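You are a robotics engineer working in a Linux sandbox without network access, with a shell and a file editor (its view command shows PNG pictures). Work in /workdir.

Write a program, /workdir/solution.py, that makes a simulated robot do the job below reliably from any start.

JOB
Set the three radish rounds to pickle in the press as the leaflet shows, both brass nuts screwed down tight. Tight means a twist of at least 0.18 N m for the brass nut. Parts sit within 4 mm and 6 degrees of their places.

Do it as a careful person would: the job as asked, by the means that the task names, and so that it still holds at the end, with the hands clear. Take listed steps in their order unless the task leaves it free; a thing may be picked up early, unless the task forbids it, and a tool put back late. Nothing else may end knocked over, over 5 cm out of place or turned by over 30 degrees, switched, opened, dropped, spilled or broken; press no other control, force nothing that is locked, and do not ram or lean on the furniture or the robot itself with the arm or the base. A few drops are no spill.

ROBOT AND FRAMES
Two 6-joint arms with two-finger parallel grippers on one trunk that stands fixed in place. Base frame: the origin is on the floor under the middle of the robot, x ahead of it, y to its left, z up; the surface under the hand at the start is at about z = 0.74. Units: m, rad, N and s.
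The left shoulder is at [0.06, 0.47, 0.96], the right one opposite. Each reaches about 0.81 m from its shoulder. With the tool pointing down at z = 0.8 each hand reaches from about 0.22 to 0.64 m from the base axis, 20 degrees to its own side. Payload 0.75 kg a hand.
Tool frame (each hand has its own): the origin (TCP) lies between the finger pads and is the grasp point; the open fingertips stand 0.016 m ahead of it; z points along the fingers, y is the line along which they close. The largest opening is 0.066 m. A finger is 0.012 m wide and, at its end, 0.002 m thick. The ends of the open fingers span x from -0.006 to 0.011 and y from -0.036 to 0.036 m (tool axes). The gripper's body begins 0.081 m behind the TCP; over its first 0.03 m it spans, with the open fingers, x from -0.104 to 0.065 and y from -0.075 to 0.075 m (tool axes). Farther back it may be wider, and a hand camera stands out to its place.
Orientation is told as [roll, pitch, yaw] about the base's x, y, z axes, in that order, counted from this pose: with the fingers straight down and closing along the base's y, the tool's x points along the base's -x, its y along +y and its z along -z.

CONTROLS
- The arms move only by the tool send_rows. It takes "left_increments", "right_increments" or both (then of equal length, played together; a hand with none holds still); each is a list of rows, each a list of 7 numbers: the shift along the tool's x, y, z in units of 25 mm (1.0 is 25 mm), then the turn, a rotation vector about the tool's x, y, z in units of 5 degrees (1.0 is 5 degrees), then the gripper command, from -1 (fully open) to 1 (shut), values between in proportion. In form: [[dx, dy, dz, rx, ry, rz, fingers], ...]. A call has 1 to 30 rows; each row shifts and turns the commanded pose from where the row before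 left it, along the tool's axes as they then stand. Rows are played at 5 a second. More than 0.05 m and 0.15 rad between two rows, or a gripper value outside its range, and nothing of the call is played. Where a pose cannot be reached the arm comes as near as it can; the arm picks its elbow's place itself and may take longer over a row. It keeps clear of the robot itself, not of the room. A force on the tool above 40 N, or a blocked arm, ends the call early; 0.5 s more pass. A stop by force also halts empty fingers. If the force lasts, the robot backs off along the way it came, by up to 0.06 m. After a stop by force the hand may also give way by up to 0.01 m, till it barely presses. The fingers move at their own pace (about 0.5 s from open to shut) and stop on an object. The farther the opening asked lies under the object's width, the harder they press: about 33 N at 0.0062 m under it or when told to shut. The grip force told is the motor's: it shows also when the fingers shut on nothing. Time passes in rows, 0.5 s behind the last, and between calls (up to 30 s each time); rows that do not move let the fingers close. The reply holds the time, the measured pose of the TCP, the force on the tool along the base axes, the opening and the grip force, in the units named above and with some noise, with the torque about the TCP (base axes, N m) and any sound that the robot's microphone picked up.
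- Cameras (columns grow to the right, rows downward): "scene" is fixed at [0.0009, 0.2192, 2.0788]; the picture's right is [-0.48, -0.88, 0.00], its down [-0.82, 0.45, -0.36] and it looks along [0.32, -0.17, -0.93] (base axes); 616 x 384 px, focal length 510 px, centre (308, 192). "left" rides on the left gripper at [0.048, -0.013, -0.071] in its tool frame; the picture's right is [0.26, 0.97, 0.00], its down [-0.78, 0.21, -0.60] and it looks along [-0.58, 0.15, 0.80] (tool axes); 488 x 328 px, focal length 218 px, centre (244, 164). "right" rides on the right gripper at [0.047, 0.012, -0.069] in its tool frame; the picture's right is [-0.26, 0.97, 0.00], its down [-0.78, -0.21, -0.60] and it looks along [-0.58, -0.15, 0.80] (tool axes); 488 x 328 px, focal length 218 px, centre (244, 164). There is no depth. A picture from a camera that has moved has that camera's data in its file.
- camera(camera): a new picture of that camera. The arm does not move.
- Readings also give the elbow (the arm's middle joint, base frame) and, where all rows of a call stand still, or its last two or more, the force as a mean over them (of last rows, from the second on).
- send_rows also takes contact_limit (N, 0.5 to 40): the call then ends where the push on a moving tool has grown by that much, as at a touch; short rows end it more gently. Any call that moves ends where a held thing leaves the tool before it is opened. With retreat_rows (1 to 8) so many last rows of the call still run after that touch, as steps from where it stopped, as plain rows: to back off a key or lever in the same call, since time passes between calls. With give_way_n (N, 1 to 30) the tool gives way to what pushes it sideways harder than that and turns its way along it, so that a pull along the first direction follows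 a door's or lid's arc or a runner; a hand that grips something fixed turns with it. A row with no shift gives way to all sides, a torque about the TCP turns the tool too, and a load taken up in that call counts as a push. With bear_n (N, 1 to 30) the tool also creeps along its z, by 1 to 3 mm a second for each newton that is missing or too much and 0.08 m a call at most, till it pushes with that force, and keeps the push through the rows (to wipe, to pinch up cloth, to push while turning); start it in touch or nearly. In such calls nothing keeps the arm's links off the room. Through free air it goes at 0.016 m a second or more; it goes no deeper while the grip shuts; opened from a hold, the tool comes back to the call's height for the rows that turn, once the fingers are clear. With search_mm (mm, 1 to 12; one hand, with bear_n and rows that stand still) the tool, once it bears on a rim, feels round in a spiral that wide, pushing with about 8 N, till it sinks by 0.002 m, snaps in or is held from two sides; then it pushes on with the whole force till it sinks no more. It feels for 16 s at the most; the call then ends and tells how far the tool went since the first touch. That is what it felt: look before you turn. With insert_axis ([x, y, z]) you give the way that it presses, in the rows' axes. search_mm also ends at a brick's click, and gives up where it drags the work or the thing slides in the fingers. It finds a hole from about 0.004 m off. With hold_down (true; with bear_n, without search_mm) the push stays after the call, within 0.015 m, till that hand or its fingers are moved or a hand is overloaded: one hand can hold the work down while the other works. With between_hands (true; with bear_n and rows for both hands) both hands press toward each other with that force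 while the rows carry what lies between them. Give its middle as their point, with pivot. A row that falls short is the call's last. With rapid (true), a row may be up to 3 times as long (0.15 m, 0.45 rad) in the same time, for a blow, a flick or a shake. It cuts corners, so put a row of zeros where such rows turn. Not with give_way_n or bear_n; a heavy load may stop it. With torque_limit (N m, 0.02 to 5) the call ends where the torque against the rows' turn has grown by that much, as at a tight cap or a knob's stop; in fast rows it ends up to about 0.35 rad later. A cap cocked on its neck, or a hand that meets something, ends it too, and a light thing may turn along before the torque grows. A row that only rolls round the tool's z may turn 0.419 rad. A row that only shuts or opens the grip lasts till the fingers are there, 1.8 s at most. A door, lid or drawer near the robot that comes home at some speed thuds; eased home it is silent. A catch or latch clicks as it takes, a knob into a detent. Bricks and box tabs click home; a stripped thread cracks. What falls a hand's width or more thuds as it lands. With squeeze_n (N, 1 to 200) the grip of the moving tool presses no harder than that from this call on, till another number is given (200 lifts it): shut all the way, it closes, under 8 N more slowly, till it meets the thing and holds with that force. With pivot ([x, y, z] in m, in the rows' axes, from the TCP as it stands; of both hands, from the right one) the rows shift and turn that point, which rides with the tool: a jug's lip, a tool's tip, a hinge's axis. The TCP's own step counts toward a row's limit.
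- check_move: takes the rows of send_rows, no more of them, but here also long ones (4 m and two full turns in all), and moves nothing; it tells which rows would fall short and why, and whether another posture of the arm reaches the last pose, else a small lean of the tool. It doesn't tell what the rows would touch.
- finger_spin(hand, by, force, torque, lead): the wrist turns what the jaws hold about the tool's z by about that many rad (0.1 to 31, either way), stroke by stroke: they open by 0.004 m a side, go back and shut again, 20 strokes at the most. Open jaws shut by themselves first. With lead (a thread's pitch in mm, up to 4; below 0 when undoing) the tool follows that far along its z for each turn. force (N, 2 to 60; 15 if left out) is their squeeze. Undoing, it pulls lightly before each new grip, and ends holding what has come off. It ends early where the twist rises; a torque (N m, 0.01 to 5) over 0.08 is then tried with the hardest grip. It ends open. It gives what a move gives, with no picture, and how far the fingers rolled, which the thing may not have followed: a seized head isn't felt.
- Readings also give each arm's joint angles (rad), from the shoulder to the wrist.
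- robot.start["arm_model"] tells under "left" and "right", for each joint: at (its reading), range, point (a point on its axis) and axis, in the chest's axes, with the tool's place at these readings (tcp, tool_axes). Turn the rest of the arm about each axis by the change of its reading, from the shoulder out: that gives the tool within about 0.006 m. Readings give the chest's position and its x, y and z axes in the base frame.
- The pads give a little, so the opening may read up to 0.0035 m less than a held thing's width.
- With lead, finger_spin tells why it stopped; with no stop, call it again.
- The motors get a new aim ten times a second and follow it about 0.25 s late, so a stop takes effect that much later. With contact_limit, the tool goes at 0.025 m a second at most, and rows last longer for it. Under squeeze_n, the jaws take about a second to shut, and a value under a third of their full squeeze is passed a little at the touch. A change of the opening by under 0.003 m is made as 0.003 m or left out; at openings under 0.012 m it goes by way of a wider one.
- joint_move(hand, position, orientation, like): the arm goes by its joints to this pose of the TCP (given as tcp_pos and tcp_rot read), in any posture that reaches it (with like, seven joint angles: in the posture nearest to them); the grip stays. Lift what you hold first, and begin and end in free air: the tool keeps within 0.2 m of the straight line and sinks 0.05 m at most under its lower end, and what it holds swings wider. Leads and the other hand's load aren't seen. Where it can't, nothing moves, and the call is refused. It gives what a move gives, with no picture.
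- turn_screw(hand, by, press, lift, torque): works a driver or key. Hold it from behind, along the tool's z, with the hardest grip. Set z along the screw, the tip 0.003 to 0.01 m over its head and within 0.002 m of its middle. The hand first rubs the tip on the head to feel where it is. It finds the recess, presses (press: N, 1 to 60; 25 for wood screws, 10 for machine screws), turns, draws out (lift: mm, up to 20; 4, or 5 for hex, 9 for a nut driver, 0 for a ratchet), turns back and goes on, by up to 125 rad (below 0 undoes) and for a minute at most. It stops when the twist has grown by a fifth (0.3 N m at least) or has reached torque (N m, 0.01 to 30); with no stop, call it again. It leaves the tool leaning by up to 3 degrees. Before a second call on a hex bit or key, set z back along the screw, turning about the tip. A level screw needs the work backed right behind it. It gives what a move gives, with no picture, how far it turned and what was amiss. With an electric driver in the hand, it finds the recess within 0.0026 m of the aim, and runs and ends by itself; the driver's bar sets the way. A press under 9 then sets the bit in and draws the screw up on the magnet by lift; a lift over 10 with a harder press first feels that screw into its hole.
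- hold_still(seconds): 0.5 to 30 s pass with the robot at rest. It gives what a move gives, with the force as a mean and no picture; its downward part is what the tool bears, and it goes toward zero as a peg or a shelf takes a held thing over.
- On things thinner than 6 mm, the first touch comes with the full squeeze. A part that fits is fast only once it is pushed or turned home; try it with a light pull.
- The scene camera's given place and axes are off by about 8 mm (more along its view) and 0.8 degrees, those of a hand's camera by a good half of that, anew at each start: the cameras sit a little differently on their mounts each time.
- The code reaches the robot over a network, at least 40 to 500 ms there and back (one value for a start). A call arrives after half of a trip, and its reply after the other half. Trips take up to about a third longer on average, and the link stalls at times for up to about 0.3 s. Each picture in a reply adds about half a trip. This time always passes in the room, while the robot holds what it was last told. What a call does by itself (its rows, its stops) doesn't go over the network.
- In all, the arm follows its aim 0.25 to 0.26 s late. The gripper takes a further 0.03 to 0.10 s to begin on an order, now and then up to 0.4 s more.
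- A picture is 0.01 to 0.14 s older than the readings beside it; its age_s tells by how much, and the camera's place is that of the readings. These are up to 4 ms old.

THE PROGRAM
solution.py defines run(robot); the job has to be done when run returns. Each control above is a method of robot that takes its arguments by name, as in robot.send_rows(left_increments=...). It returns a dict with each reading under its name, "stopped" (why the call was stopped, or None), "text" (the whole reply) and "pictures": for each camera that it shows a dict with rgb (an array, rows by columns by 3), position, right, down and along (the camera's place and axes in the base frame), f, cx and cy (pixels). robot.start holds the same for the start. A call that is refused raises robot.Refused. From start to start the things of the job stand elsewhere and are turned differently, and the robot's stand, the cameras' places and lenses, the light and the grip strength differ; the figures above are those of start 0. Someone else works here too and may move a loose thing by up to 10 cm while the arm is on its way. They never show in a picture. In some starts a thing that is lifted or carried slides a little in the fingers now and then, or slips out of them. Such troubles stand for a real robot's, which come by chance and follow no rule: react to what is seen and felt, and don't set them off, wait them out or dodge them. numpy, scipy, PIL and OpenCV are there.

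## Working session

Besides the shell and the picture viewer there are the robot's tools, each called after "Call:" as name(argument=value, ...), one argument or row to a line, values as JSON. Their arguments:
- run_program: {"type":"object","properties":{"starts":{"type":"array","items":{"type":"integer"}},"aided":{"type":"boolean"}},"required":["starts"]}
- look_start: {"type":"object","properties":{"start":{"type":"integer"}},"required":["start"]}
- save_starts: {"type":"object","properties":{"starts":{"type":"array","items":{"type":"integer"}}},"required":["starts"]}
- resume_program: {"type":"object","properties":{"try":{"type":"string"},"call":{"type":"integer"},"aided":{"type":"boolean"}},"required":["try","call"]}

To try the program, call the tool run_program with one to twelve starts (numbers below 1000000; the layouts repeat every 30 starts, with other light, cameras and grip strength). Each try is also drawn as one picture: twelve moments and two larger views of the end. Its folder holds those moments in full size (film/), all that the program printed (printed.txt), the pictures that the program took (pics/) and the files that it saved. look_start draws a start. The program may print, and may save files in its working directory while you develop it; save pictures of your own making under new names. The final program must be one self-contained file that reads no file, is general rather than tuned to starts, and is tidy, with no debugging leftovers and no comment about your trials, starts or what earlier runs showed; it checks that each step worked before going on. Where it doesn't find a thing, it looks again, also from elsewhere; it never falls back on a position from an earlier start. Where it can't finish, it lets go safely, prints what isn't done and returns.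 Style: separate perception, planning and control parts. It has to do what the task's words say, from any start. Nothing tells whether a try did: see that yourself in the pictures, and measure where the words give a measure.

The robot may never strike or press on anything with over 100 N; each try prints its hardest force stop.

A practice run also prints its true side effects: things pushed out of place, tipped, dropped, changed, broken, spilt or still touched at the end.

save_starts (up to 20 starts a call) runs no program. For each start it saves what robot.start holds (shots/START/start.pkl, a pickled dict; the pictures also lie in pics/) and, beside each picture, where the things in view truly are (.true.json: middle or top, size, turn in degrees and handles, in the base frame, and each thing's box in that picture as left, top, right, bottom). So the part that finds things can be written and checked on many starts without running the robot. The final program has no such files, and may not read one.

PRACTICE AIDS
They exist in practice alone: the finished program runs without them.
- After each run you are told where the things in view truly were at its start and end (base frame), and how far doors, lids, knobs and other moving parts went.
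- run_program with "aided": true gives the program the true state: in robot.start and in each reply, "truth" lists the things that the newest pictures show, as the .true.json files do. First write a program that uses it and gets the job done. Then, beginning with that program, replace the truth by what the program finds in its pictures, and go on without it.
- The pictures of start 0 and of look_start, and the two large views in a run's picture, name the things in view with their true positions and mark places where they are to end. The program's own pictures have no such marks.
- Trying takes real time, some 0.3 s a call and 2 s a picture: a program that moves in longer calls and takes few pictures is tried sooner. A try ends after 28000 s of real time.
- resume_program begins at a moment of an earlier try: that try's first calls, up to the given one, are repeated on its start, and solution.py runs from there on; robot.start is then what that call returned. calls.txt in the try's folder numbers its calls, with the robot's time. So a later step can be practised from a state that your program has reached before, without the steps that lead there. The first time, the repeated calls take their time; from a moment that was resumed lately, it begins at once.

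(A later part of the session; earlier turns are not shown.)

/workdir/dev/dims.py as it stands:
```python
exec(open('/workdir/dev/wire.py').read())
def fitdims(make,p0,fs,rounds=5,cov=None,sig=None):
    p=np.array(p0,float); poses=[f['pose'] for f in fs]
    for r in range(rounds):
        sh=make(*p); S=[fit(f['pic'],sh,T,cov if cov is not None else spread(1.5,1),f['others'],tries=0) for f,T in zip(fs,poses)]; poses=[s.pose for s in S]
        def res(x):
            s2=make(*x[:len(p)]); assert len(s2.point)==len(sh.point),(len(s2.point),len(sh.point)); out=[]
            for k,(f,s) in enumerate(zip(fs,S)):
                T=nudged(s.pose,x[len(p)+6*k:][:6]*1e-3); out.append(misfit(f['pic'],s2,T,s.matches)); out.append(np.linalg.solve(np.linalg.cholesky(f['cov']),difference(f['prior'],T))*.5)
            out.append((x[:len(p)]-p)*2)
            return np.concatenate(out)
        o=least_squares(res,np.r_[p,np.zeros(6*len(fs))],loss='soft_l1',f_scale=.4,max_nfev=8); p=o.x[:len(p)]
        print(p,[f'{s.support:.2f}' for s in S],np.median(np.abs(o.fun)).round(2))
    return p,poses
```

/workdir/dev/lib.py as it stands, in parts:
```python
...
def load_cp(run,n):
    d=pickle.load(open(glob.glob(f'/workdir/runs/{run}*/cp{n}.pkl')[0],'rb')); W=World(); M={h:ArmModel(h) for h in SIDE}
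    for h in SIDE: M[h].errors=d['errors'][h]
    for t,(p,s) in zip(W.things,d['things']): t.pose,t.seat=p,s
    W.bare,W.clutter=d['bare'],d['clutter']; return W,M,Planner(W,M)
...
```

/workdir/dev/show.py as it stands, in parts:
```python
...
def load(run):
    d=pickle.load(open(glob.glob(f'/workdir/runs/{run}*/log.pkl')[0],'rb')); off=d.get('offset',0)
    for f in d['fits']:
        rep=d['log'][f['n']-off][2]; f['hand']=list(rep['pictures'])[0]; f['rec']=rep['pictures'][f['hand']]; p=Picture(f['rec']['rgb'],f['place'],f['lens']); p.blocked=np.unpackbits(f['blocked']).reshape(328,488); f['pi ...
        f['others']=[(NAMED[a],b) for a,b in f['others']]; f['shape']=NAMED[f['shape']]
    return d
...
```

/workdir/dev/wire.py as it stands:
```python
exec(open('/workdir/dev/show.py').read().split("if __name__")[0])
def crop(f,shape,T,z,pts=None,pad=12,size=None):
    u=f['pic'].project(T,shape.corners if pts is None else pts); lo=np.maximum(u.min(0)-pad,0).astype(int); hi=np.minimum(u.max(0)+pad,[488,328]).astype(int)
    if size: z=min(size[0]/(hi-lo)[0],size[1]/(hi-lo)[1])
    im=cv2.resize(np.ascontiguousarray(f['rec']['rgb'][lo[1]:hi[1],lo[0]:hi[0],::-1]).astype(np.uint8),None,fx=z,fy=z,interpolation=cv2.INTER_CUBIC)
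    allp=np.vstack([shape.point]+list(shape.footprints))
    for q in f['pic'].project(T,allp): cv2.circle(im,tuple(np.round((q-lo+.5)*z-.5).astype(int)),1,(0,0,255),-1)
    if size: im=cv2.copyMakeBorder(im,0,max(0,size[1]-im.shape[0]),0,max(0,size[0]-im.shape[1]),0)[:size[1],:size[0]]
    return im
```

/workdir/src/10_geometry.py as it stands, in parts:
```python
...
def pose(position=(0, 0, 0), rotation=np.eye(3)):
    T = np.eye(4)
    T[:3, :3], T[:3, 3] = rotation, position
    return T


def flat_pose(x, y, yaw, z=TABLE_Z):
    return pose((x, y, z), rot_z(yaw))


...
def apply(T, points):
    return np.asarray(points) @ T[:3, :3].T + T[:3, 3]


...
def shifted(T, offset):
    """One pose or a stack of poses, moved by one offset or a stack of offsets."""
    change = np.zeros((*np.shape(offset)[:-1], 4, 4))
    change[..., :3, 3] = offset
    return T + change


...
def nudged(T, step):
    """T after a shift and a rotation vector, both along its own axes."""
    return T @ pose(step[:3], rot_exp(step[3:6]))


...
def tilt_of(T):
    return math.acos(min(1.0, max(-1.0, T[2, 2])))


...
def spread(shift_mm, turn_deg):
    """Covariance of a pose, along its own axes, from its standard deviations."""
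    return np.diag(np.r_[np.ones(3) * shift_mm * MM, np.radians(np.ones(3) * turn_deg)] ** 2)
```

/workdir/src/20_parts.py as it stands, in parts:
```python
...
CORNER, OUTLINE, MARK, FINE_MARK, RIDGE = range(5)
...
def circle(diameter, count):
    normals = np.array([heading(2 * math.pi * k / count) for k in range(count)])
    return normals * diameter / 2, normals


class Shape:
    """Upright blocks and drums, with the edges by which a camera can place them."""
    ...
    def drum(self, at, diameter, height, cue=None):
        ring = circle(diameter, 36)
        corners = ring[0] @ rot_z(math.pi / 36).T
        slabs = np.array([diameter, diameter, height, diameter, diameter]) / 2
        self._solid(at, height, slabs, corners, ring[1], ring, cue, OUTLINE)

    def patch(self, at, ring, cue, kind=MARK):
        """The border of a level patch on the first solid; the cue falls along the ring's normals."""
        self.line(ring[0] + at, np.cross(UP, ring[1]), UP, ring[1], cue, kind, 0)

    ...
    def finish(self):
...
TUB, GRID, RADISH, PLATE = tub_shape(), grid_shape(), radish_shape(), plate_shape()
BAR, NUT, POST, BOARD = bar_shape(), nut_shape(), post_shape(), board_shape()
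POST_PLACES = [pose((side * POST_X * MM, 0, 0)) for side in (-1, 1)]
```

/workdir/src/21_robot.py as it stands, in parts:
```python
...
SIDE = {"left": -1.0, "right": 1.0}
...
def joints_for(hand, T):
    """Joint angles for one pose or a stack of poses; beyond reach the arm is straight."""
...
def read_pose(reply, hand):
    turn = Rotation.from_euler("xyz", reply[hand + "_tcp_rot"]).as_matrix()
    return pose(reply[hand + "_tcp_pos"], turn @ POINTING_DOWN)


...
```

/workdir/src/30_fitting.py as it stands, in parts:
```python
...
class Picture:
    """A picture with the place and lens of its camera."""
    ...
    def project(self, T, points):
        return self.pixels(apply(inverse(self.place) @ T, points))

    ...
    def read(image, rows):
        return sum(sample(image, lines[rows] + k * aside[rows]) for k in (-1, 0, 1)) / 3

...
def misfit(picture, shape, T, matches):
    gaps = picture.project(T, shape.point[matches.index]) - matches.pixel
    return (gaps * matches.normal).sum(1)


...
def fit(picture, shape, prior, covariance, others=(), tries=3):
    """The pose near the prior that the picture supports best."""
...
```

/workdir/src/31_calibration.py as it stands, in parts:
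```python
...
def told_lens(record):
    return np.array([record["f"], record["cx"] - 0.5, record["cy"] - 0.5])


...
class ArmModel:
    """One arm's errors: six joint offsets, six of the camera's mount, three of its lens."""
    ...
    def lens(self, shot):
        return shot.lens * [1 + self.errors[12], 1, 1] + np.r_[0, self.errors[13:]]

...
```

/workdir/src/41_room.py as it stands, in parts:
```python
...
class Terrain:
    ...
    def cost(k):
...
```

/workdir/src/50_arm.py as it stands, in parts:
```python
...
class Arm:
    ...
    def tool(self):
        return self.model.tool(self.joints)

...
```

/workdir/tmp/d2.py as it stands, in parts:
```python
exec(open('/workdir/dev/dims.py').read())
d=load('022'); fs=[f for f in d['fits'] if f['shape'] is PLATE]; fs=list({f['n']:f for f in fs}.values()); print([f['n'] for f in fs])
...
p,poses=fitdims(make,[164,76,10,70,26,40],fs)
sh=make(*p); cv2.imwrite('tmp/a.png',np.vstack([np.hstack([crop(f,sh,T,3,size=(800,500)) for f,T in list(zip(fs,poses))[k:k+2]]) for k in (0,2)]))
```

```bash
cd /workdir && grep -v " fit \|fingers 40\|roll.*{} moved.*q6 -2.[45]\|roll.*open [34]" $(ls -d runs/* | tail -1)/dev.txt | sed 's/np.float64//; s/array//; s/{.torque_limit.: 0.12}//' | cut -c1-230
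```

```text
[389 0s] CARRY nut right lean 0 merit 4.6 [ 449.2 -310. ] -> nut 1 screwed tight
[392 607s]    settle r 0 [ 2.4  1.6 -1.4] 
[394 608s]    fingers 44 -> 43.7 0.0
[395 609s]    settle r 1 [ 0.3  0.7 -0.7] 
[398 613s]    descend r 3 [ 1.7  0.5 -0.7] False
[399 615s]    fingers 0 -> 27.7 17.4
[408 630s]    settle r 1 [ 0.3  0.9 -2.5] 
[409 630s]    settle r 0 [0.4 0.8 1.5] 
[409 630s] hold [ 2.3  0.2 17.5] -2.635714154640153
[413 635s]    descend r 4 [1.5 5.3 3.2] True
[414 640s]    roll ((5.1343205334897615),)  moved [-0.3 -0.9 -0.4] q6 2.49 lag 0.005 F [2.8, 2.1, 2.9] M 0.09 open 27.7 |  [] | true [(([  -1., -108.,  112.]), 66.0, 0), -91.0, ([0.83, 0.846], 0)]
[418 647s]    descend r 1 [1.5 2.3 2.8] False
[420 648s]    fingers 0 -> 28.5 14.2
[422 653s]    roll ((4.993412038121485),)  moved [-0.   0.1 -0.2] q6 2.49 lag 0.016 F [1.1, 0.4, -2.0] M 0.05 open 28.5 |  [] | true [(([  -2., -108.,  111.]), 143.0, 0), -91.0, ([0.83, 0.846], 0)]
[427 660s]    fingers 0 -> 27.7 14.4
[429 664s]    roll ((4.998128433350398),)  moved [ 0.2 -0.2 -0.3] q6 2.49 lag 0.013 F [-2.2, -2.0, 0.4] M 0.06 open 27.7 |  [] | true [(([  -2., -108.,  110.]), -142.0, 0), -91.0, ([0.83, 0.846], 0)]
[434 671s]    fingers 0 -> 28.5 14.3
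[436 676s]    roll ((4.998150285316365),)  moved [ 0.6 -0.4 -0.1] q6 2.49 lag 0.014 F [-0.6, 1.1, -0.7] M 0.09 open 28.5 |  [] | true [(([  -2., -108.,  109.]), -65.0, 0), -91.0, ([0.83, 0.846], 0)]
[441 683s]    fingers 0 -> 27.7 13.5
[443 688s]    roll ((4.99885046294665),)  moved [-0.5 -1.7 -0.2] q6 2.5 lag 0.005 F [-1.7, -1.9, -0.1] M 0.04 open 27.7 |  [] | true [(([  -3., -108.,  108.]), 7.0, 0), -91.0, ([0.83, 0.846], 0)]
[448 695s]    fingers 0 -> 28.5 14.2
[450 699s]    roll ((4.998369711542973),)  moved [ 0.3 -0.4 -0.2] q6 2.49 lag 0.014 F [2.3, 2.2, 0.2] M 0.06 open 28.5 |  [] | true [(([  -2., -108.,  107.]), 85.0, 0), -91.0, ([0.83, 0.846], 0)]
[455 706s]    fingers 0 -> 27.7 14.0
[457 711s]    roll ((4.999654831574004),)  moved [-0.6  0.6 -0.3] q6 2.5 lag 0.002 F [0.7, 1.2, -0.4] M 0.05 open 27.7 |  [] | true [(([  -2., -108.,  106.]), 158.0, 0), -91.0, ([0.83, 0.846], 0)]
[462 718s]    fingers 0 -> 28.5 14.2
[464 723s]    roll ((5.003259071802323),)  moved [-3.4 -0.1 -0.4] q6 0.88 lag 0.0 F [-1.8, -0.8, 0.6] M -0.18 open 27.7 | stopped in row 11 (right hand): the torque grew by the amount asked; the commanded pose is [] | true [(([  -
[468 728s]    fingers 0 -> 28.1 29.0
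[470 730s]    roll (0.012,) {} moved [0. 0. 0.] q6 -1.0 lag 0.015 F [-1.7, -0.9, -3.5] M 0.03 open 28.1 |  [] | true [(([  -1., -108.,  106.]), -21.0, 0), -91.0, ([0.83, 0.846], 0)]
[471 730s]    roll (0.012,) {} moved [ 0.  -0.   0.1] q6 -1.0 lag 0.024 F [1.6, 1.0, -1.7] M 0.33 open 28.1 |  [] | true [(([  -1., -108.,  106.]), -21.0, 0), -91.0, ([0.83, 0.846], 0)]
[472 731s]    roll (0.012,) {} moved [-0.  0.  0.] q6 -1.0 lag 0.032 F [1.7, 1.2, -2.0] M 0.28 open 28.1 |  [] | true [(([  -1., -108.,  106.]), -21.0, 0), -91.0, ([0.83, 0.846], 0)]
[473 732s]    roll (0.012,) {} moved [-0.   0.1 -0. ] q6 -0.98 lag 0.028 F [0.0, 0.7, -3.1] M 0.25 open 28.1 |  [] | true [(([  -1., -108.,  106.]), -21.0, 0), -91.0, ([0.83, 0.846], 0)]
[474 733s]    roll (0.012,) {} moved [0.1 0.  0.1] q6 -0.97 lag 0.028 F [1.5, 1.7, -2.1] M 0.32 open 28.1 |  [] | true [(([  -1., -108.,  106.]), -22.0, 0), -91.0, ([0.83, 0.846], 0)]
[475 734s]    roll (0.012,) {} moved [-0.  0.  0.] q6 -0.96 lag 0.026 F [2.9, 1.4, -1.7] M 0.26 open 28.1 |  [] | true [(([  -1., -108.,  106.]), -22.0, 0), -91.0, ([0.83, 0.846], 0)]
[476 734s]    roll (0.012,) {} moved [0.1 0.1 0. ] q6 -0.94 lag 0.026 F [1.7, 1.6, -0.1] M 0.27 open 28.1 |  [] | true [(([  -1., -108.,  106.]), -22.0, 0), -91.0, ([0.83, 0.846], 0)]
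[477 735s]    roll (0.012,) {} moved [-0.   0.1  0. ] q6 -0.93 lag 0.026 F [1.1, 1.0, -1.1] M 0.26 open 28.1 |  [] | true [(([  -1., -108.,  106.]), -22.0, 0), -91.0, ([0.83, 0.846], 0)]
[478 736s]    roll (0.012,) {} moved [0.  0.  0.1] q6 -0.92 lag 0.024 F [1.4, 1.6, -0.8] M 0.26 open 28.1 |  [] | true [(([  -1., -108.,  106.]), -22.0, 0), -91.0, ([0.83, 0.846], 0)]
[479 737s]    roll (0.012,) {} moved [-0. -0. -0.] q6 -0.91 lag 0.03 F [1.1, 1.7, -2.4] M 0.24 open 28.1 |  [] | true [(([  -1., -108.,  106.]), -22.0, 0), -91.0, ([0.83, 0.846], 0)]
[483 740s]   nut in tool [-6.6  8.1 39. ] [ 476.2 -120.   840.8]
[485 742s]   nut in tool [ 3.6 10.1 38.3] [ 476.2 -120.5  841.8]
[487 743s]   nut in tool [11.9  2.9 38.6] [ 475.4 -121.9  842.7]
[489 744s]   nut in tool [ 9.8 -7.5 39.5] [ 474.8 -120.7  842.1]
[491 746s]   nut in tool [ -1.4 -10.6  40. ] [ 475.5 -120.3  842. ]
[493 747s]   nut in tool [-10.2  -5.   40.8] [ 476.2 -119.7  842. ]
[495 750s]   SEAT est [ 0.  0. -0.] true [(([-108. ,   -0.9,  106. ]), 0)]
[495 750s] CARRY nut right lean -8 merit 3.6 [ 402.  -256.3] -> [285. -55.]
[501 765s]    settle r 2 [3.  1.9 0.7] 
[503 767s]    fingers 44 -> 44.1 0.1
[504 768s]    settle r 1 [1.1 0.1 0.8] 
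[507 772s]    descend r 3 [0.8 0.7 3.2] False
[508 774s]    fingers 0 -> 28.5 17.6
[518 788s]    descend r 4 [2.  9.5 0.9] True
[519 789s]    fingers 42 -> 42.6 0.1
[523 793s] CARRY nut left lean 0 merit 4.5 [283.9 -55.6] -> nut 2 screwed tight
[529 810s]    settle l 0 [ 1.6  1.4 -0.1] 
[531 811s]    fingers 44 -> 43.3 0.1
[531 811s]    settle l 0 [ 1.3  0.  -2.2] 
[534 816s]    descend l 3 [ 0.9  0.8 -2.3] False
[535 817s]    fingers 0 -> 28.5 17.9
[544 828s]    settle l 2 [ 0.4 -1.7  1.3] 
[545 828s]    settle l 0 [ 0.3 -1.5  1.4] 
[545 828s] hold [ 0.7 -0.5 18.8] -2.5427364333627738
[549 833s]    descend l 4 [0.4 4.9 1.6] True
[550 836s]    roll ((5.0470634058187915),)  moved [-0.4  0.8 -0.6] q6 2.49 lag 0.015 F [-1.8, 1.8, -4.7] M 0.06 open 27.7 |  [] | true [(([  2., 108., 112.]), 70.0, 0), -91.0, ([0.83, 0.846], 0)]
[554 843s]    descend l 1 [ 0.6 -0.5  3.8] False
[556 844s]    fingers 0 -> 27.0 13.3
[558 849s]    roll ((4.993671351729658),)  moved [-1.9 -1.6 -1.1] q6 1.71 lag 0.0 F [0.8, 0.3, 0.6] M -0.15 open 26.6 | stopped in row 12 (left hand): the torque grew by the amount asked; the commanded pose is  [] | true [(([  1.,
[562 854s]    fingers 0 -> 28.5 29.2
[564 856s]    roll (0.012,) {} moved [-0. -0. -0.] q6 -1.0 lag 0.017 F [6.7, -4.6, -3.2] M 0.05 open 28.5 |  [] | true [(([  1., 108., 112.]), -163.0, 0), -90.0, ([0.83, 0.846], 0)]
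[565 857s]    roll (0.012,) {} moved [0.  0.1 0.1] q6 -0.99 lag 0.02 F [6.1, -6.2, -5.0] M 0.06 open 28.5 |  [] | true [(([  1., 108., 112.]), -163.0, 0), -90.0, ([0.83, 0.846], 0)]
[566 858s]    roll (0.012,) {} moved [-0.6 -0.   0.1] q6 -0.98 lag 0.02 F [-0.1, -0.6, -9.2] M 0.07 open 28.5 |  [] | true [(([  1., 108., 112.]), -164.0, 0), -90.0, ([0.83, 0.846], 0)]
[567 858s]    roll (0.012,) {} moved [ 0.1  0.  -0.1] q6 -0.97 lag 0.02 F [3.4, -3.4, -2.6] M 0.08 open 28.5 |  [] | true [(([  0., 108., 112.]), -165.0, 0), -90.0, ([0.83, 0.846], 0)]
[568 859s]    roll (0.012,) {} moved [-0.  -0.1 -0. ] q6 -0.95 lag 0.016 F [3.0, -2.9, -5.8] M 0.08 open 28.5 |  [] | true [(([  0., 108., 112.]), -166.0, 0), -90.0, ([0.83, 0.846], 0)]
[569 860s]    roll (0.012,) {} moved [-0.1 -0.   0. ] q6 -0.94 lag 0.018 F [4.2, -3.4, -6.2] M 0.07 open 28.5 |  [] | true [(([  1., 108., 112.]), -166.0, 0), -90.0, ([0.83, 0.846], 0)]
[570 861s]    roll (0.012,) {} moved [-0.9  0.1  0.5] q6 -0.93 lag 0.017 F [-2.2, 2.2, -9.9] M 0.06 open 28.5 |  [] | true [(([  0., 108., 112.]), -167.0, 0), -90.0, ([0.83, 0.846], 0)]
[571 862s]    roll (0.012,) {} moved [-0.3 -0.2  0.3] q6 -0.92 lag 0.017 F [0.5, -0.5, -8.1] M 0.04 open 28.5 |  [] | true [(([ -1., 108., 112.]), -168.0, 0), -90.0, ([0.83, 0.847], 0)]
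[572 863s]    roll (0.012,) {} moved [-0.  -0.   0.1] q6 -0.9 lag 0.014 F [0.2, 0.7, -7.1] M 0.1 open 28.5 |  [] | true [(([ -1., 107., 112.]), -169.0, 0), -90.0, ([0.83, 0.847], 0)]
[573 863s]    roll (0.012,) {} moved [ 0.  -0.1  0. ] q6 -0.89 lag 0.014 F [0.5, -0.3, -7.4] M 0.11 open 28.5 |  [] | true [(([ -1., 107., 112.]), -170.0, 0), -90.0, ([0.83, 0.847], 0)]
[577 867s]   nut in tool [-2.1  3.7 34.3] [473.9  95.7 849.6]
[579 868s]   nut in tool [-0.3  5.9 39.1] [474.1  98.4 845.1]
[581 870s]   nut in tool [ 4.2  0.8 38.5] [473.2  97.3 846.5]
[583 871s]   nut in tool [ 2.8 -3.8 37.6] [472.9  96.9 847.6]
[585 873s]   nut in tool [-1.9 -4.2 37.3] [472.6  96.3 846.4]
[587 874s]   nut in tool [-4.7 -2.2 34.7] [472.7  97.5 847.6]
[589 877s]   SEAT est [ 0. -0. -0.] true [(([108.,   1., 112.]), 0)]
```

```bash
cd /workdir && python dev/trace.py 029 457 486 | cut -c1-170; python dev/trace.py 029 549 578 | cut -c1-170
```

```text
457 r 13 daim [   0    0    0    0    0 5000] dq [   2    0    1   -1   -2 4998] lag [-1  7 14  1 -5  5] [ 473.1 -119.1  858.5] F [1 1 0] 
458 r 2 daim [ 2  0  2  0 -2 -1] dq [ 0 -2  4  1 -5  4] lag [ 1  8 12  0 -3 -1] [ 473.2 -119.1  858.5] F [3 2 3] 
459 r 1 daim [0 0 0 0 0 0] dq [ 1 -2  4  0 -9  2] lag [ 1 10  8  0  6 -3] [ 473.6 -118.4  858.1] F [4 4 0] 
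460 r 13 daim [    0     0     0     0     0 -5004] dq [   -1    -1    -9     0    10 -4995] lag [  1  10  17   1  -4 -11] [ 474.3 -118.5  860.9] F [2 1 1] 
462 r 1 daim [0 0 0 0 0 0] dq [ -1   1  -2  -5   3 -11] lag [ 2  9 18  5 -6  0] [ 475.1 -119.8  860.8] F [3 2 0] 
463 r 2 daim [-2 -3 -2 -5 -1  4] dq [-1 -1  2  2 -2 -1] lag [ 1  7 14 -1 -6  5] [ 475.1 -119.8  860.7] F [ 2  1 -2] 
464 r 13 daim [   0    0    0    0    0 5003] dq [   5   -1    4   -2    9 3387] lag [  -3    9   10    1  -14 1621] [ 471.8 -119.8  860.3] F [-2 -1  1] stopped in row 11
465 r 2 daim [  2  -5 -44 -36  50   9] dq [ 0  0  0  0  0 -8] lag [  -1    3  -33  -36   35 1638] [ 471.8 -119.7  860.3] F [ 1  1 -7] 
466 r 1 daim [0 0 0 0 0 0] dq [ 1 -9 -2 -1 -1 -1] lag [  -2   12  -31  -34   37 1639] [ 473.1 -118.6  865.8] F [ 0 -1 -2] 
467 r 5 daim [    0     0     0     0     0 -1875] dq [    0    -3    -2     0   -10 -1864] lag [  -2   15  -29  -34   46 1629] [ 475.3 -116.9  868.2] F [ 1  0 -1] 
468 r 1 daim [0 0 0 0 0 0] dq [  0  -2   4  -2   0 -12] lag [  -2   17  -33  -32   46 1641] [ 474.8 -117.7  868.1] F [1 0 1] 
469 r 2 daim [  2   0 -26 -25  30  -7] dq [ 0  1 -2  0  1 -3] lag [   1   16  -56  -57   75 1638] [ 475.1 -117.7  868. ] F [0 1 0] 
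470 r 1 daim [ 0  0  0  0  0 12] dq [ 0 -1  3 -1 -3  1] lag [   0   17  -59  -56   78 1649] [ 475.1 -117.7  868.1] F [-2 -1 -4] 
471 r 1 daim [ 0  0  0  0  0 12] dq [ 0  0 -1  1  1  3] lag [   0   17  -58  -57   77 1658] [ 475.1 -117.7  868.1] F [ 2  1 -2] 
472 r 1 daim [ 0  0  0  0  0 12] dq [ 0 -1  2  0 -2  4] lag [   0   18  -60  -56   79 1666] [ 475.1 -117.7  868.2] F [ 2  1 -2] 
473 r 1 daim [ 0  0  0  0  0 12] dq [ 0  0  1  1 -1 16] lag [   0   18  -60  -57   80 1663] [ 475.1 -117.6  868.2] F [ 0  1 -3] 
474 r 1 daim [ 0  0  0  0  0 12] dq [ 0  1 -2 -1  2 13] lag [   0   17  -58  -56   78 1662] [ 475.2 -117.6  868.3] F [ 2  2 -2] 
475 r 1 daim [ 0  0  0  0  0 12] dq [ 0 -1  2  0 -2 14] lag [   0   18  -60  -56   80 1660] [ 475.2 -117.6  868.3] F [ 3  1 -2] 
476 r 1 daim [ 0  0  0  0  0 12] dq [ 0  0  1  0 -1 12] lag [   0   19  -61  -56   81 1660] [ 475.2 -117.5  868.3] F [2 2 0] 
477 r 1 daim [ 0  0  0  0  0 12] dq [ 0 -1  1  0 -2 12] lag [   0   19  -62  -57   83 1660] [ 475.2 -117.4  868.3] F [ 1  1 -1] 
478 r 1 daim [ 0  0  0  0  0 12] dq [ 0 -1  1 -1 -1 14] lag [   0   20  -63  -56   84 1658] [ 475.2 -117.4  868.4] F [ 1  2 -1] 
479 r 1 daim [ 0  0  0  0  0 12] dq [ 0  1 -2  1  2  5] lag [   0   19  -61  -57   82 1665] [ 475.2 -117.4  868.4] F [ 1  2 -2] 
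480 r 1 daim [0 0 0 0 0 0] dq [ 0 -9 -2 -1 -5 13] lag [   0   28  -59  -56   87 1651] [ 477.  -116.   873.7] F [ 1  2 -1] 
481 r 2 daim [  2   0 -19 -20  21 -14] dq [ 0 -6 -1  1 -2 -7] lag [   2   34  -77  -77  110 1645] [ 477.8 -115.   877.5] F [ 0  0 -1] 
482 r 4 daim [    0     0     0     0     0 -1594] dq [    0    -6     2     0   -14 -1587] lag [   2   40  -79  -77  124 1637] [ 480.1 -113.3  880.4] F [3 3 0] 
484 r 3 daim [  0   0   0   0   0 993] dq [  0   0  -1   1   3 967] lag [   2   40  -77  -78  122 1662] [ 479.8 -113.2  880.8] F [2 0 0] 
486 r 3 daim [   0    0    0    0    0 1025] dq [   0   -1   -2   -2    2 1024] lag [   1   42  -76  -76  119 1663] [ 480.  -113.4  882. ] F [3 3 0] 
549 l 2 daim [ -2 -20  -2   1   0  -1] dq [ 1  1 -3 -2  4  2] lag [  3 -34  11  16 -14  -3] [476.4  95.2 869.6] F [-4  4 -6] 
550 l 13 daim [    0     0     0     0     0 -5047] dq [    0    -7    15    -1   -10 -5035] lag [  3 -27  -4  17  -3 -14] [476.  96. 869.] F [-2  2 -5] 
551 l 2 daim [ 0 -6 12 -2 -6 14] dq [-1 -1  3  1 -2 -3] lag [  4 -31   6  13  -7   2] [476.1  96.1 869. ] F [ 2 -3 -2] 
552 l 1 daim [0 0 0 0 0 0] dq [ 1  0  0 -2  3  2] lag [  3 -31   6  15 -10   0] [475.7  96.4 869.1] F [ 2 -3  0] 
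553 l 13 daim [   0    0    0    0    0 4990] dq [   0    2    1    0    2 4980] lag [  3 -33   5  15 -12   9] [474.9  96.9 867.7] F [-2  2 -1] 
554 l 3 daim [  1  18  21   0 -14 -10] dq [  0  -2  26   0 -27   5] lag [  4 -13  -1  15   0  -5] [474.4  97.3 861.2] F [ 1 -2  0] 
556 l 1 daim [0 0 0 0 0 0] dq [-2  3 -3 -2 -1 -2] lag [  6 -15   3  17   2  -3] [476.   98.  860.6] F [ 4 -3  4] 
557 l 2 daim [ -2 -17   5  -3 -11   2] dq [ 0  2 -4  0  5  0] lag [  4 -34  12  14 -14  -1] [475.8  98.1 860.8] F [-4  4 -6] 
558 l 13 daim [    0     0     0     0     0 -4994] dq [    5    -2     8    -2    -7 -4200] lag [  -2  -32    4   16   -8 -795] [474.   96.5 859.7] F [1 0 1] stopped in 
559 l 2 daim [ -5 -27  -6  25   8  -9] dq [ 0 -3  6  0 -4  3] lag [  -7  -56   -8   41    5 -807] [473.8  96.5 859.8] F [ 4 -3 -6] 
560 l 1 daim [0 0 0 0 0 0] dq [  0 -14   1  -2  -6   0] lag [  -7  -42   -9   43   11 -807] [475.6  95.3 867.1] F [ 4 -3 -1] 
561 l 7 daim [   0    0    0    0    0 2702] dq [   0   -3   -3    1    4 2697] lag [  -7  -39   -7   42    7 -802] [475.7  95.1 869.6] F [ 0  0 -1] 
562 l 1 daim [0 0 0 0 0 0] dq [-1  1 -2 -3  5  5] lag [  -6  -40   -4   45    2 -806] [476.1  96.3 869.7] F [ 2 -2  1] 
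563 l 2 daim [ -5 -12 -10  11   7  -2] dq [ 0 -1  2 -1 -1  5] lag [ -11  -51  -16   57   11 -813] [476.   96.3 869.8] F [ 3 -3 -6] 
564 l 1 daim [  0   0   0   0   0 -12] dq [ 0 -2  4  1 -3 -1] lag [ -10  -49  -20   56   14 -824] [476.   96.3 869.8] F [ 7 -5 -3] 
565 l 1 daim [  0   0   0   0   0 -12] dq [  0  -7  12   0 -11  -9] lag [ -10  -43  -32   56   25 -827] [476.   96.4 869.9] F [ 6 -6 -5] 
566 l 1 daim [  0   0   0   0   0 -12] dq [  1  -1   2  -2   0 -12] lag [ -12  -41  -34   58   25 -826] [475.4  96.4 870. ] F [ 0 -1 -9] 
567 l 1 daim [  0   0   0   0   0 -12] dq [  0   1  -2   1   1 -11] lag [ -11  -43  -32   58   23 -827] [475.5  96.4 869.9] F [ 3 -3 -3] 
568 l 1 daim [  0   0   0   0   0 -12] dq [  0  -1   2   1  -3 -16] lag [ -11  -41  -35   57   26 -823] [475.5  96.3 869.9] F [ 3 -3 -6] 
569 l 1 daim [  0   0   0   0   0 -12] dq [  0   0   1   0   0 -10] lag [ -11  -41  -35   57   26 -825] [475.4  96.3 869.9] F [ 4 -3 -6] 
570 l 1 daim [  0   0   0   0   0 -12] dq [  0  -1   0   4   4 -13] lag [ -11  -40  -35   53   23 -824] [474.5  96.4 870.4] F [ -2   2 -10] 
571 l 1 daim [  0   0   0   0   0 -12] dq [  1   1  -3  -2   4 -13] lag [ -12  -41  -32   55   19 -824] [474.2  96.2 870.7] F [ 0  0 -8] 
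572 l 1 daim [  0   0   0   0   0 -12] dq [  0  -2   3   1  -3 -14] lag [ -12  -39  -35   54   21 -821] [474.2  96.2 870.8] F [ 0  1 -7] 
573 l 1 daim [  0   0   0   0   0 -12] dq [  0   0  -1   0   1 -13] lag [ -12  -40  -34   54   21 -820] [474.2  96.1 870.8] F [ 0  0 -7] 
574 l 1 daim [0 0 0 0 0 0] dq [ 0 -5  0  0 -2 -4] lag [ -12  -35  -34   54   23 -817] [474.7  95.5 873.4] F [ 0 -2 -2] 
575 l 2 daim [ -3 -17  19   9  -8   3] dq [  0 -11  -4   0  -1   0] lag [ -15  -41  -11   64   16 -813] [476.2  94.2 880.5] F [ 4 -4 -1] 
576 l 5 daim [   0    0    0    0    0 1613] dq [   0   -6   -1   -2   -3 1613] lag [ -15  -35  -10   66   18 -813] [477.2  93.5 884. ] F [ 4 -3 -1] 
578 l 3 daim [    0     0     0     0     0 -1000] dq [   0    0   -2    1    0 -981] lag [ -15  -36   -8   65   18 -833] [477.2  93.1 884.1] F [ 4 -4 -1] 
```

```bash
cd /workdir && cat > tmp/d4.py <<'E'
exec(open('/workdir/dev/dims.py').read())
d=load('029'); W,M,P=load_cp('029',495)
def make(D,z0,z1,hole):
    s=Shape("nut",0); s.drum((0,0,5.5),27.4,12.5,"gold"); s.patch((0,0,18),circle(hole,20),"dark"); s.finish()
    k=s.kind==OUTLINE; s.point[k,:2]*=D/27.4; s.point[k,2]=(z0+(s.point[k,2]*1e3-5.5)/12.5*(z1-z0))*1e-3; return s
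ims=[]
for ns in ([483,485,487,489,491,493],[577,579,581,583,585,587]):
    fs=[f for f in d['fits'] if f['n'] in ns]; T=flat_pose(*np.mean([f['pose'][:3,3] for f in fs],0)[:2],0,np.mean([f['pose'][2,3] for f in fs])); p=np.array([27.4,5.5,18,8.8]); p0=p.copy()
    for r in range(4):
        sh=make(*p); ms=[fit(f['pic'],sh,T,spread(1,.3),tries=0).matches for f in fs]
        def res(x): return np.concatenate([misfit(f['pic'],make(*x[:4]),shifted(T,(x[4:7]+np.r_[x[7+2*k:9+2*k],0])*1e-3),m) for k,(f,m) in enumerate(zip(fs,ms))]+[(x[:4]-p0)*.2,x[7:]*2])
        o=least_squares(res,np.r_[p,np.zeros(15)],loss='soft_l1',f_scale=.5,max_nfev=10); p=o.x[:4]; T=shifted(T,o.x[4:7]*1e-3)
    print(p,T[:3,3]*1e3,np.median(np.abs(o.fun)),o.x[7:])
    for f in fs:
        b=fit(f['pic'],BAR,W.bar.pose,spread(3,2),[(NUT,T)]); t=fit(f['pic'],TUB,W.tub.pose,spread(3,2),[(NUT,T),(BAR,b.pose)]); side=POST_PLACES[0] if ns[0]<500 else POST_PLACES[1]
        print('   bar hole',apply(b.pose@side,[0,0,.016])*1e3,round(b.support,2),int(b.count),' tub stud',apply(t.pose@side,[0,0,.1055])*1e3,round(t.support,2),int(t.count))
    ims.append(np.hstack([crop(f,make(*p),T,6,size=(320,320)) for f in fs]))
cv2.imwrite('tmp/a.png',np.vstack(ims))
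E
python tmp/d4.py
```

```text
[27.74  3.96 17.21  9.03] [ 476.03 -120.54  840.97] 0.376156203359331 [ 0.03  0.26  0.    0.15  0.06 -0.08 -0.35 -0.14  0.09 -0.09  0.03 -0.03]
   bar hole [ 477.21 -118.01  849.21] 0.82 126  tub stud [ 477.17 -120.14  846.16] 1.0 130
   bar hole [ 473.02 -116.1   836.21] 0.94 74  tub stud [ 476.57 -121.29  846.34] 1.0 136
   bar hole [ 474.75 -116.34  841.77] 0.93 104  tub stud [ 476.08 -120.84  844.52] 0.96 114
   bar hole [ 474.33 -119.88  841.03] 0.93 94  tub stud [ 478.39 -118.86  843.34] 0.86 42
   bar hole [ 473.39 -113.09  854.67] 0.83 44  tub stud [ 476.01 -119.67  844.54] 1.0 48
   bar hole [ 475.09 -119.42  841.3 ] 0.84 45  tub stud [ 476.49 -119.38  845.24] 0.99 61
[27.58  4.11 16.85  8.74] [472.79  97.14 848.62] 0.44873421874876007 [ 0.18  0.14  0.12 -0.19 -0.02 -0.01 -0.17 -0.01  0.04 -0.13 -0.14  0.24]
   bar hole [472.77 101.51 838.2 ] 0.99 54  tub stud [473.44  95.88 846.31] 1.0 55
   bar hole [474.06  99.5  841.75] 0.81 41  tub stud [473.54  95.59 845.85] 0.99 48
   bar hole [473.68  98.62 841.49] 0.89 86  tub stud [473.82  96.2  845.05] 1.0 48
   bar hole [477.3  105.58 842.95] 0.79 65  tub stud [472.69  96.98 845.39] 0.99 105
   bar hole [472.74  94.75 839.5 ] 0.96 89  tub stud [472.48  98.77 847.64] 0.92 114
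   bar hole [474.06  98.74 843.95] 0.78 105  tub stud [473.42  97.81 849.33] 0.96 108
```

View /workdir/tmp/a.png

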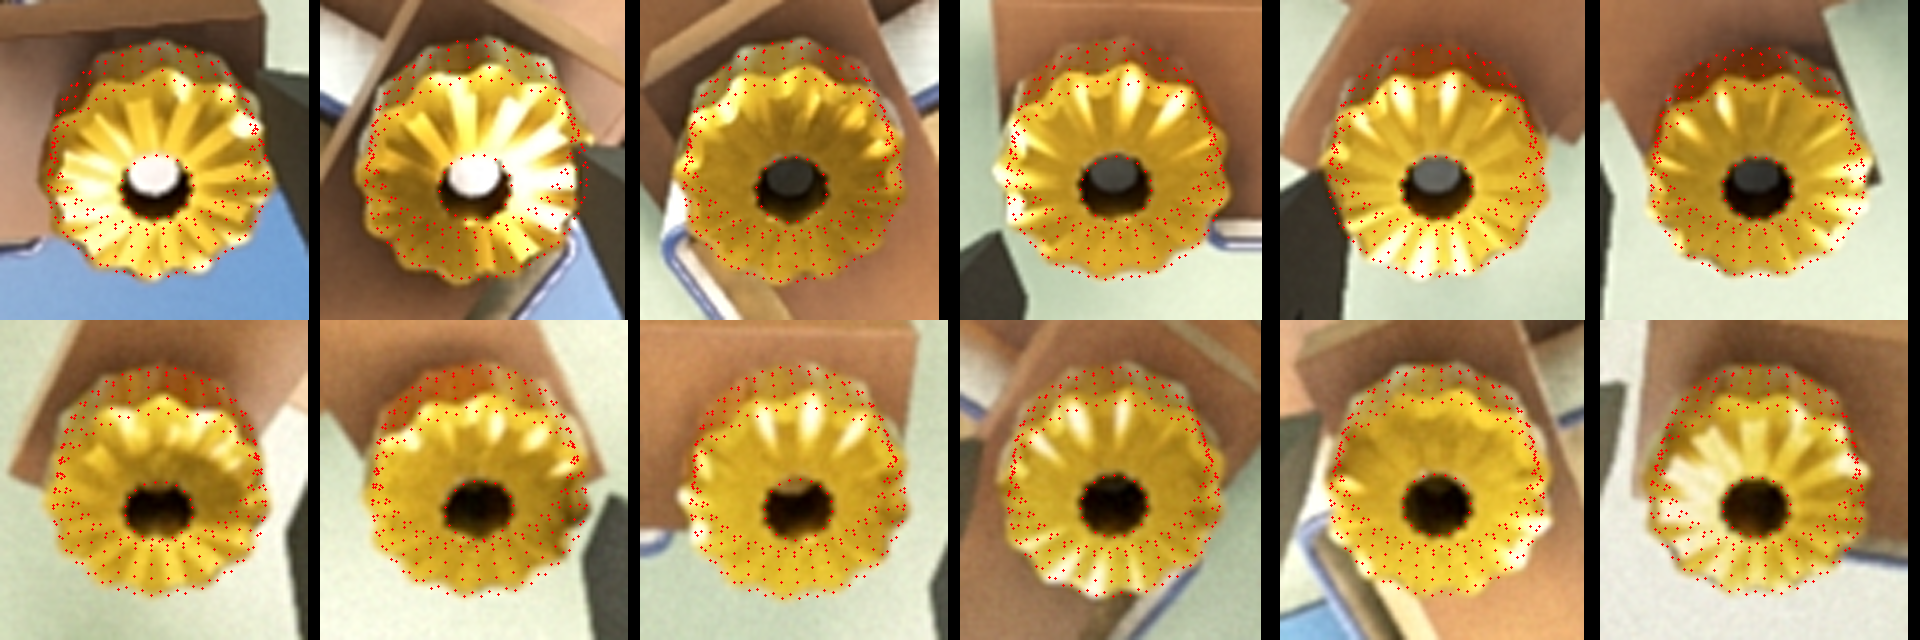

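```bash
cd /workdir && cat src/31_calibration.py | sed -n 1,131p; grep -h "fit" runs/020*/dev.txt runs/022*/dev.txt | awk '{for(i=1;i<=NF;i++) if($i=="fit") n=$(i+1)} match($0,/err \[[^]]*\]/){s=substr($0,RSTART+5,RLENGTH-6); split(s,a," "); z[n]+=a[3]; c[n]++} END{for(k in z) print k,z[k]/c[k],c[k]}'
```

```text
# ======================================================================================
# Perception: where the hands and their cameras truly are
# ======================================================================================

Shot = namedtuple("Shot", "hand rgb lens joints opening")


def told_lens(record):
    return np.array([record["f"], record["cx"] - 0.5, record["cy"] - 0.5])


def told_place(record):
    u, _, v = np.linalg.svd(np.c_[record["right"], record["down"], record["along"]])
    return pose(record["position"], u @ v)


class ArmModel:
    """One arm's errors: six joint offsets, six of the camera's mount, three of its lens."""

    DOUBT = np.r_[[0.05] * 6, [0.004] * 3, [0.008] * 3, 0.012, 1.0, 1.0]
    WOBBLE = spread(0.7, 0.25)  # what the model leaves unexplained, at the camera

    def __init__(self, hand):
        self.hand, self.errors = hand, np.zeros(15)

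    @property
    def offsets(self):
        return self.errors[:6]

    @property
    def mount(self):
        return nudged(CAMERA_MOUNT[self.hand], self.errors[6:12])

    def tool(self, joints):
        return forward(self.hand, joints + self.offsets)

    def lens(self, shot):
        return shot.lens * [1 + self.errors[12], 1, 1] + np.r_[0, self.errors[13:]]

    def picture(self, shot):
        tool = self.tool(shot.joints)
        picture = Picture(shot.rgb, tool @ self.mount, self.lens(shot))
        hulls = [(hull + [0, shot.opening / 2, 0]) * [1, side, 1]
                 for hull in FINGER_HULLS for side in (-1, 1)]
        picture.block(tool, hulls, 4)
        return picture


def carried(covariance, origin, target):
    """A pose covariance along the axes of origin, as it shows at target."""
    T = inverse(target) @ origin
    R = T[:3, :3]
    adjoint = np.block([[R, np.cross(T[:3, 3], R.T).T], [np.zeros((3, 3)), R]])
    return adjoint @ covariance @ adjoint.T


class Calibration:
    """Finds both arms' errors and the tub's place from pictures of the tub and the fingers."""

    TUB_DOUBT = np.array([0.02, 0.02, 0.0007, 0.001, 0.001, 0.05])

    def __init__(self, models, tub):
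        self.models, self.first_guess = models, flat_pose(*tub[:2, 3], yaw_of(tub))
        self.views = []
        self.state = np.zeros(36)
        self.doubt = np.r_[ArmModel.DOUBT, ArmModel.DOUBT, self.TUB_DOUBT]
        self.covariance = np.diag(self.doubt ** 2)

    def _adopt(self, state):
        self.models["left"].errors, self.models["right"].errors = state[:15], state[15:30]
        self.tub = nudged(self.first_guess, state[30:])

    def _seen_from(self, shot, shape):
        """Pose of the tub or the fingers along the camera's axes."""
        model = self.models[shot.hand]
        if shape is not TUB:
            return inverse(model.mount)
        return inverse(model.tool(shot.joints) @ model.mount) @ self.tub

    def _slope(self, function):
        self._adopt(self.state)
        value, columns = function(), []
        for step in np.eye(len(self.state)) * 1e-6:
            self._adopt(self.state + step)
            columns.append((function() - value) / 1e-6)
        self._adopt(self.state)
        return value, np.array(columns).T

    def add_fingers(self, shots):
        """In the mean of several views the fingers stand dark against an even background."""
        mean = np.mean([shot.rgb for shot in shots], axis=0)
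        flattened = np.maximum(mean, 0.5 * np.median(mean[:len(mean) // 4]))
        return self.add(shots[0]._replace(rgb=flattened), finger_shape(shots[0].opening), 0.85)

    def add(self, shot, shape, support):
        """Use a picture of the tub or of the fingers; tells whether it showed them."""
        self._adopt(self.state)
        model, expected = self.models[shot.hand], self._seen_from(shot, shape)
        _, J = self._slope(lambda: difference(expected, self._seen_from(shot, shape)))
        doubt = J @ self.covariance @ J.T + carried(4 * ArmModel.WOBBLE, np.eye(4), expected)
        picture = model.picture(shot) if shape is TUB else Picture(shot.rgb, None, model.lens(shot))
        picture.place = np.eye(4)
        sighting = fit(picture, shape, expected, doubt, tries=8)
        if sighting.support < support or sighting.count < 55:
            return False
        self.views.append((shot, shape, picture, sighting.matches))
        self._solve()
        return True

    def _misfit(self, shot, shape, picture, matches):
        picture.lens = self.models[shot.hand].lens(shot)
        return misfit(picture, shape, self._seen_from(shot, shape), matches)

    def _solve(self):
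        for _ in range(4):
            normal, pull = np.diag(self.doubt ** -2), self.state / self.doubt ** 2
            for view in self.views:
                shot, shape, picture, matches = view
                gaps, J = self._slope(lambda view=view: self._misfit(*view))
                T = self._seen_from(shot, shape)
                K = edge_jacobian(picture, T, shape.point[matches.index], matches.normal)
                wobble = carried(ArmModel.WOBBLE, np.eye(4), T) if shape is TUB else spread(0.6, 0.3)
                rest = gaps - K @ np.linalg.solve(K.T @ K + 0.1 * np.linalg.inv(wobble), K.T @ gaps)
                noise = np.diag(0.3 + 3 * rest ** 2) + K @ wobble @ K.T
                weighted = np.linalg.solve(noise, J)
                normal, pull = normal + J.T @ weighted, pull + weighted.T @ gaps
            self.covariance = np.linalg.inv(normal)
            self.state = self.state - self.covariance @ pull
        self._adopt(self.state)
tub -0.289474 19
nut -2.975 16
plate -2.13 20
radis -0.507143 14
bar -3.68667 15
```

```bash
cd /workdir && cat > tmp/d5.py <<'E'
exec(open('/workdir/dev/dims.py').read())
import copy
d=load('029'); W,M,P=load_cp('029',495)
print({h:(M[h].errors[6:9]*1e3,np.degrees(M[h].errors[9:12]),M[h].errors[12:]*[100,1,1]) for h in SIDE})
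def make(L,Wd,H,l,w,h):
    s=copy.deepcopy(TUB); k=(s.kind==CORNER); s.point[k]*=[L/250,Wd/116,H/14]; k=s.kind==RIDGE; s.point[k]*=[l/174.2,w/85.5,h/65.2]; return s
for ns,N in (([483,485,487,489,491,493],(476.03,-120.54,840.97)),([577,579,581,583,585,587],(472.8,97.1,848.6))):
  fs=[f for f in d['fits'] if f['n'] in ns]; oth=[(BAR,W.bar.pose),(NUT,pose(np.array(N)*1e-3))]
  ms=[fit(f['pic'],TUB,W.tub.pose,spread(3,2),oth).matches for f in fs]; l0=fs[0]['pic'].lens.copy()
  for wd,wf in ((100,100),(.3,100),(100,.1)):
    p0=np.array([250,116,14,174.2,85.5,65.2])
    def res(x):
        T=nudged(W.tub.pose,x[6:12]*1e-3); sh=make(*x[:6]); out=[]
        for k,(f,m) in enumerate(zip(fs,ms)):
            f['pic'].lens=l0*[1+x[12]/100,1,1]; pl=f['pic'].place; f['pic'].place=nudged(pl,x[13+6*k:19+6*k]*1e-3); out.append(misfit(f['pic'],sh,T,m)); f['pic'].place=pl
        return np.concatenate(out+[(x[:6]-p0)*wd,x[12:13]*wf,x[13:]*np.tile([3,3,3,.6,.6,.6],6)])
    o=least_squares(res,np.r_[p0,np.zeros(43)],loss='soft_l1',f_scale=.5,max_nfev=15); T=nudged(W.tub.pose,o.x[6:12]*1e-3)
    print(o.x[:6],T[:3,3]*1e3,np.degrees(tilt_of(T)).round(2),'f%',o.x[12].round(2),'cost',o.cost.round(1),[apply(T@p,[0,0,.1055])*1e3 for p in POST_PLACES][ns[0]>500])
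E
python tmp/d5.py
```

```text
{'left': (array([-2.88,  2.2 , -8.89]), array([0.47, 0.27, 0.05]), array([-0.47,  1.67,  0.02])), 'right': (array([-5.3 , -0.36,  2.39]), array([-0.17, -0.23, -0.41]), array([-1.05, -1.42, -0.57]))}
[250.  116.   14.  174.2  85.5  65.2] [474.2  -11.74 739.79] 0.55 f% 0.0 cost 97.4 [ 476.78 -119.61  845.7 ]
[249.17 116.75  13.51 173.46  85.81  65.93] [474.23 -12.15 738.8 ] 0.54 f% 0.0 cost 82.9 [ 476.79 -120.02  844.71]
[250.01 116.    14.   174.2   85.5   65.2 ] [474.28 -11.74 739.19] 0.48 f% 0.47 cost 74.0 [ 476.55 -119.94  844.77]
[250.  116.   14.  174.2  85.5  65.2] [475.06 -11.26 741.05] 0.52 f% 0.0 cost 87.6 [473.99  97.46 846.11]
[249.81 116.47  13.65 170.31  85.98  63.81] [476.01 -11.01 742.1 ] 1.16 f% -0.0 cost 55.0 [473.07  99.33 845.42]
[250.  116.   14.  174.2  85.5  65.2] [476.07 -11.15 739.88] 0.24 f% 0.37 cost 64.5 [473.21  96.75 845.75]
```

```bash
cd /workdir && cat > tmp/d6.py <<'E'
exec(open('/workdir/dev/dims.py').read())
c=[]
for run in ('020','022','024','027','029'):
    d=load(run); off=d.get('offset',0)
    for k,(name,kw,rep) in enumerate(d['log']):
        if name=='camera' and kw['camera']!='scene':
            h=kw['camera']; rec=rep['pictures'][h]; m=ArmModel(h); m.errors=d['errors'][h]; pl=m.tool(joints_for(h,read_pose(rep,h)))@m.mount; p=Picture(rec['rgb'],pl,told_lens(rec))
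            for t in rep.get('truth') or []:
                if t['name']=='brass nut':
                    v=np.array(t['centre'])+[.005,.003,0]-pl[:3,3]; u=p.project(np.eye(4),v+pl[:3,3]); D=np.linalg.norm(v); ang=np.degrees(np.arccos(-v[2]/D))
                    if 15<u[0]<473 and 15<u[1]<313 and (v@pl[:3,2])>0: c.append(((ang if not t['tilt']>45 else 90)/D**.7,run,k+off,round(ang),round(D,2),t['tilt'],cv2.resize(cv2.getRectSubPix(np.ascontiguousarray(rec['rgb'][:,:,::-1]).astype(np.uint8),(int(12/(v@pl[:3,2])),)*2,tuple(map(float,u))),(380,380),interpolation=cv2.INTER_CUBIC)))
c.sort(key=lambda x:-x[0]); c=c[:20:2]; print([x[1:6] for x in c]); cv2.imwrite('tmp/a.png',np.vstack([np.hstack([x[6] for x in c[k:k+5]]) for k in (0,5)]))
E
python tmp/d6.py
```

```text
Traceback (most recent call last):
  File "/workdir/tmp/d6.py", line 7, in <module>
    h=kw['camera']; rec=rep['pictures'][h]; m=ArmModel(h); m.errors=d['errors'][h]; pl=m.tool(joints_for(h,read_pose(rep,h)))@m.mount; p=Picture(rec['rgb'],pl,told_lens(rec))
                                                                                                           ~~~~~~~~~^^^^^^^
  File "/workdir/src/21_robot.py", line 71, in read_pose
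    turn = Rotation.from_euler("xyz", reply[hand + "_tcp_rot"]).as_matrix()
                                      ~~~~~^^^^^^^^^^^^^^^^^^^
KeyError: 'right_tcp_rot'
```

View /workdir/tmp/a.png

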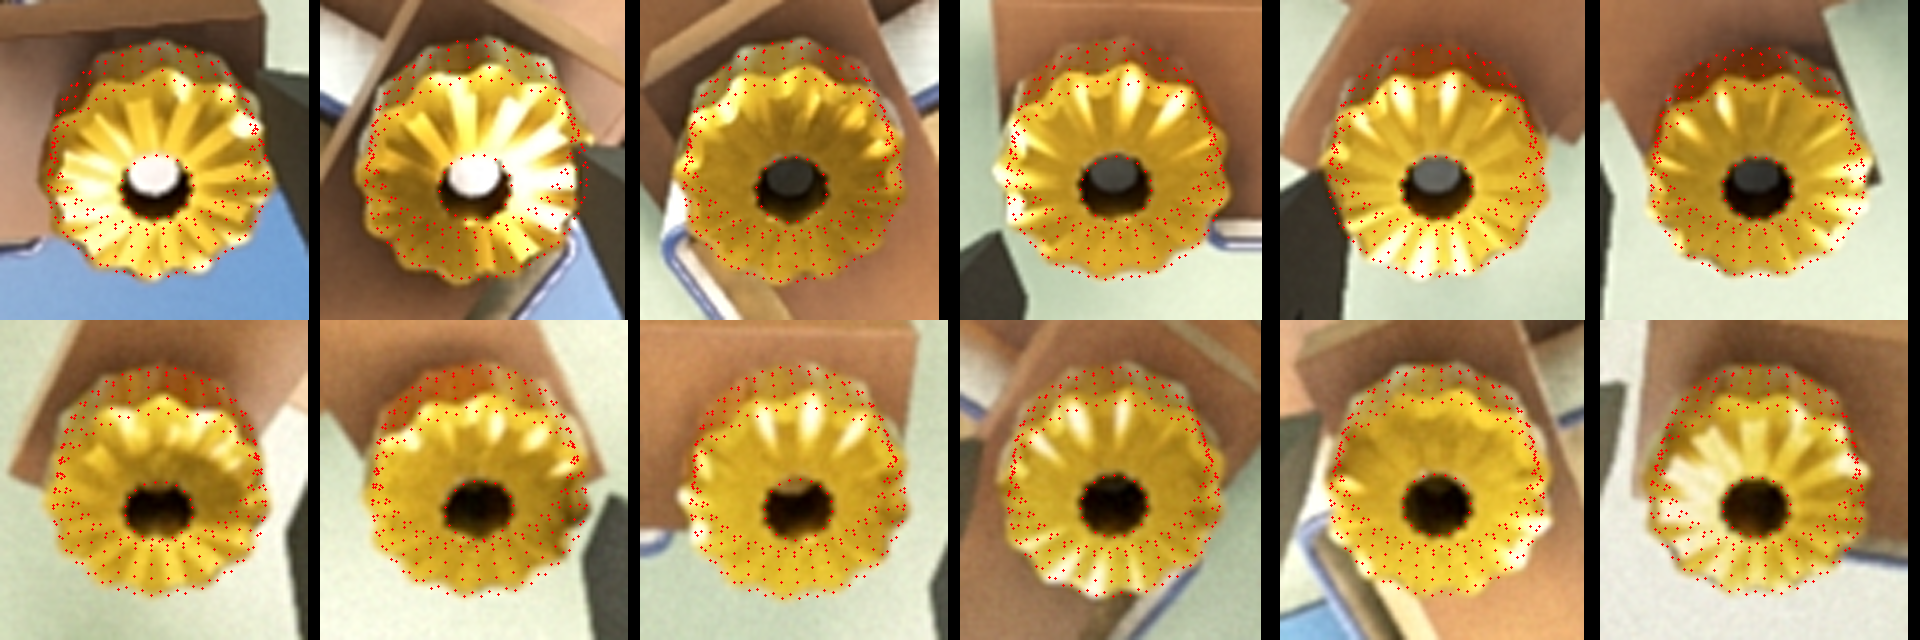

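```bash
cd /workdir && sed -i 's/joints_for(h,read_pose(rep,h))/joints_for(h,told_place(rec)@inverse(CAMERA_MOUNT[h]))/' tmp/d6.py && python tmp/d6.py
```

```text
[('029', 440, 36, np.float64(0.08), 0), ('024', 361, 57, np.float64(0.17), 0), ('029', 419, 35, np.float64(0.09), 0), ('029', 454, 35, np.float64(0.09), 0), ('029', 407, 34, np.float64(0.09), 2), ('029', 405, 34, np.float64(0.09), 2), ('029', 555, 35, np.float64(0.09), 0), ('027', 414, 34, np.float64(0.09), 0), ('020', 204, 59, np.float64(0.21), 0), ('020', 204, 49, np.float64(0.16), 0)]
```

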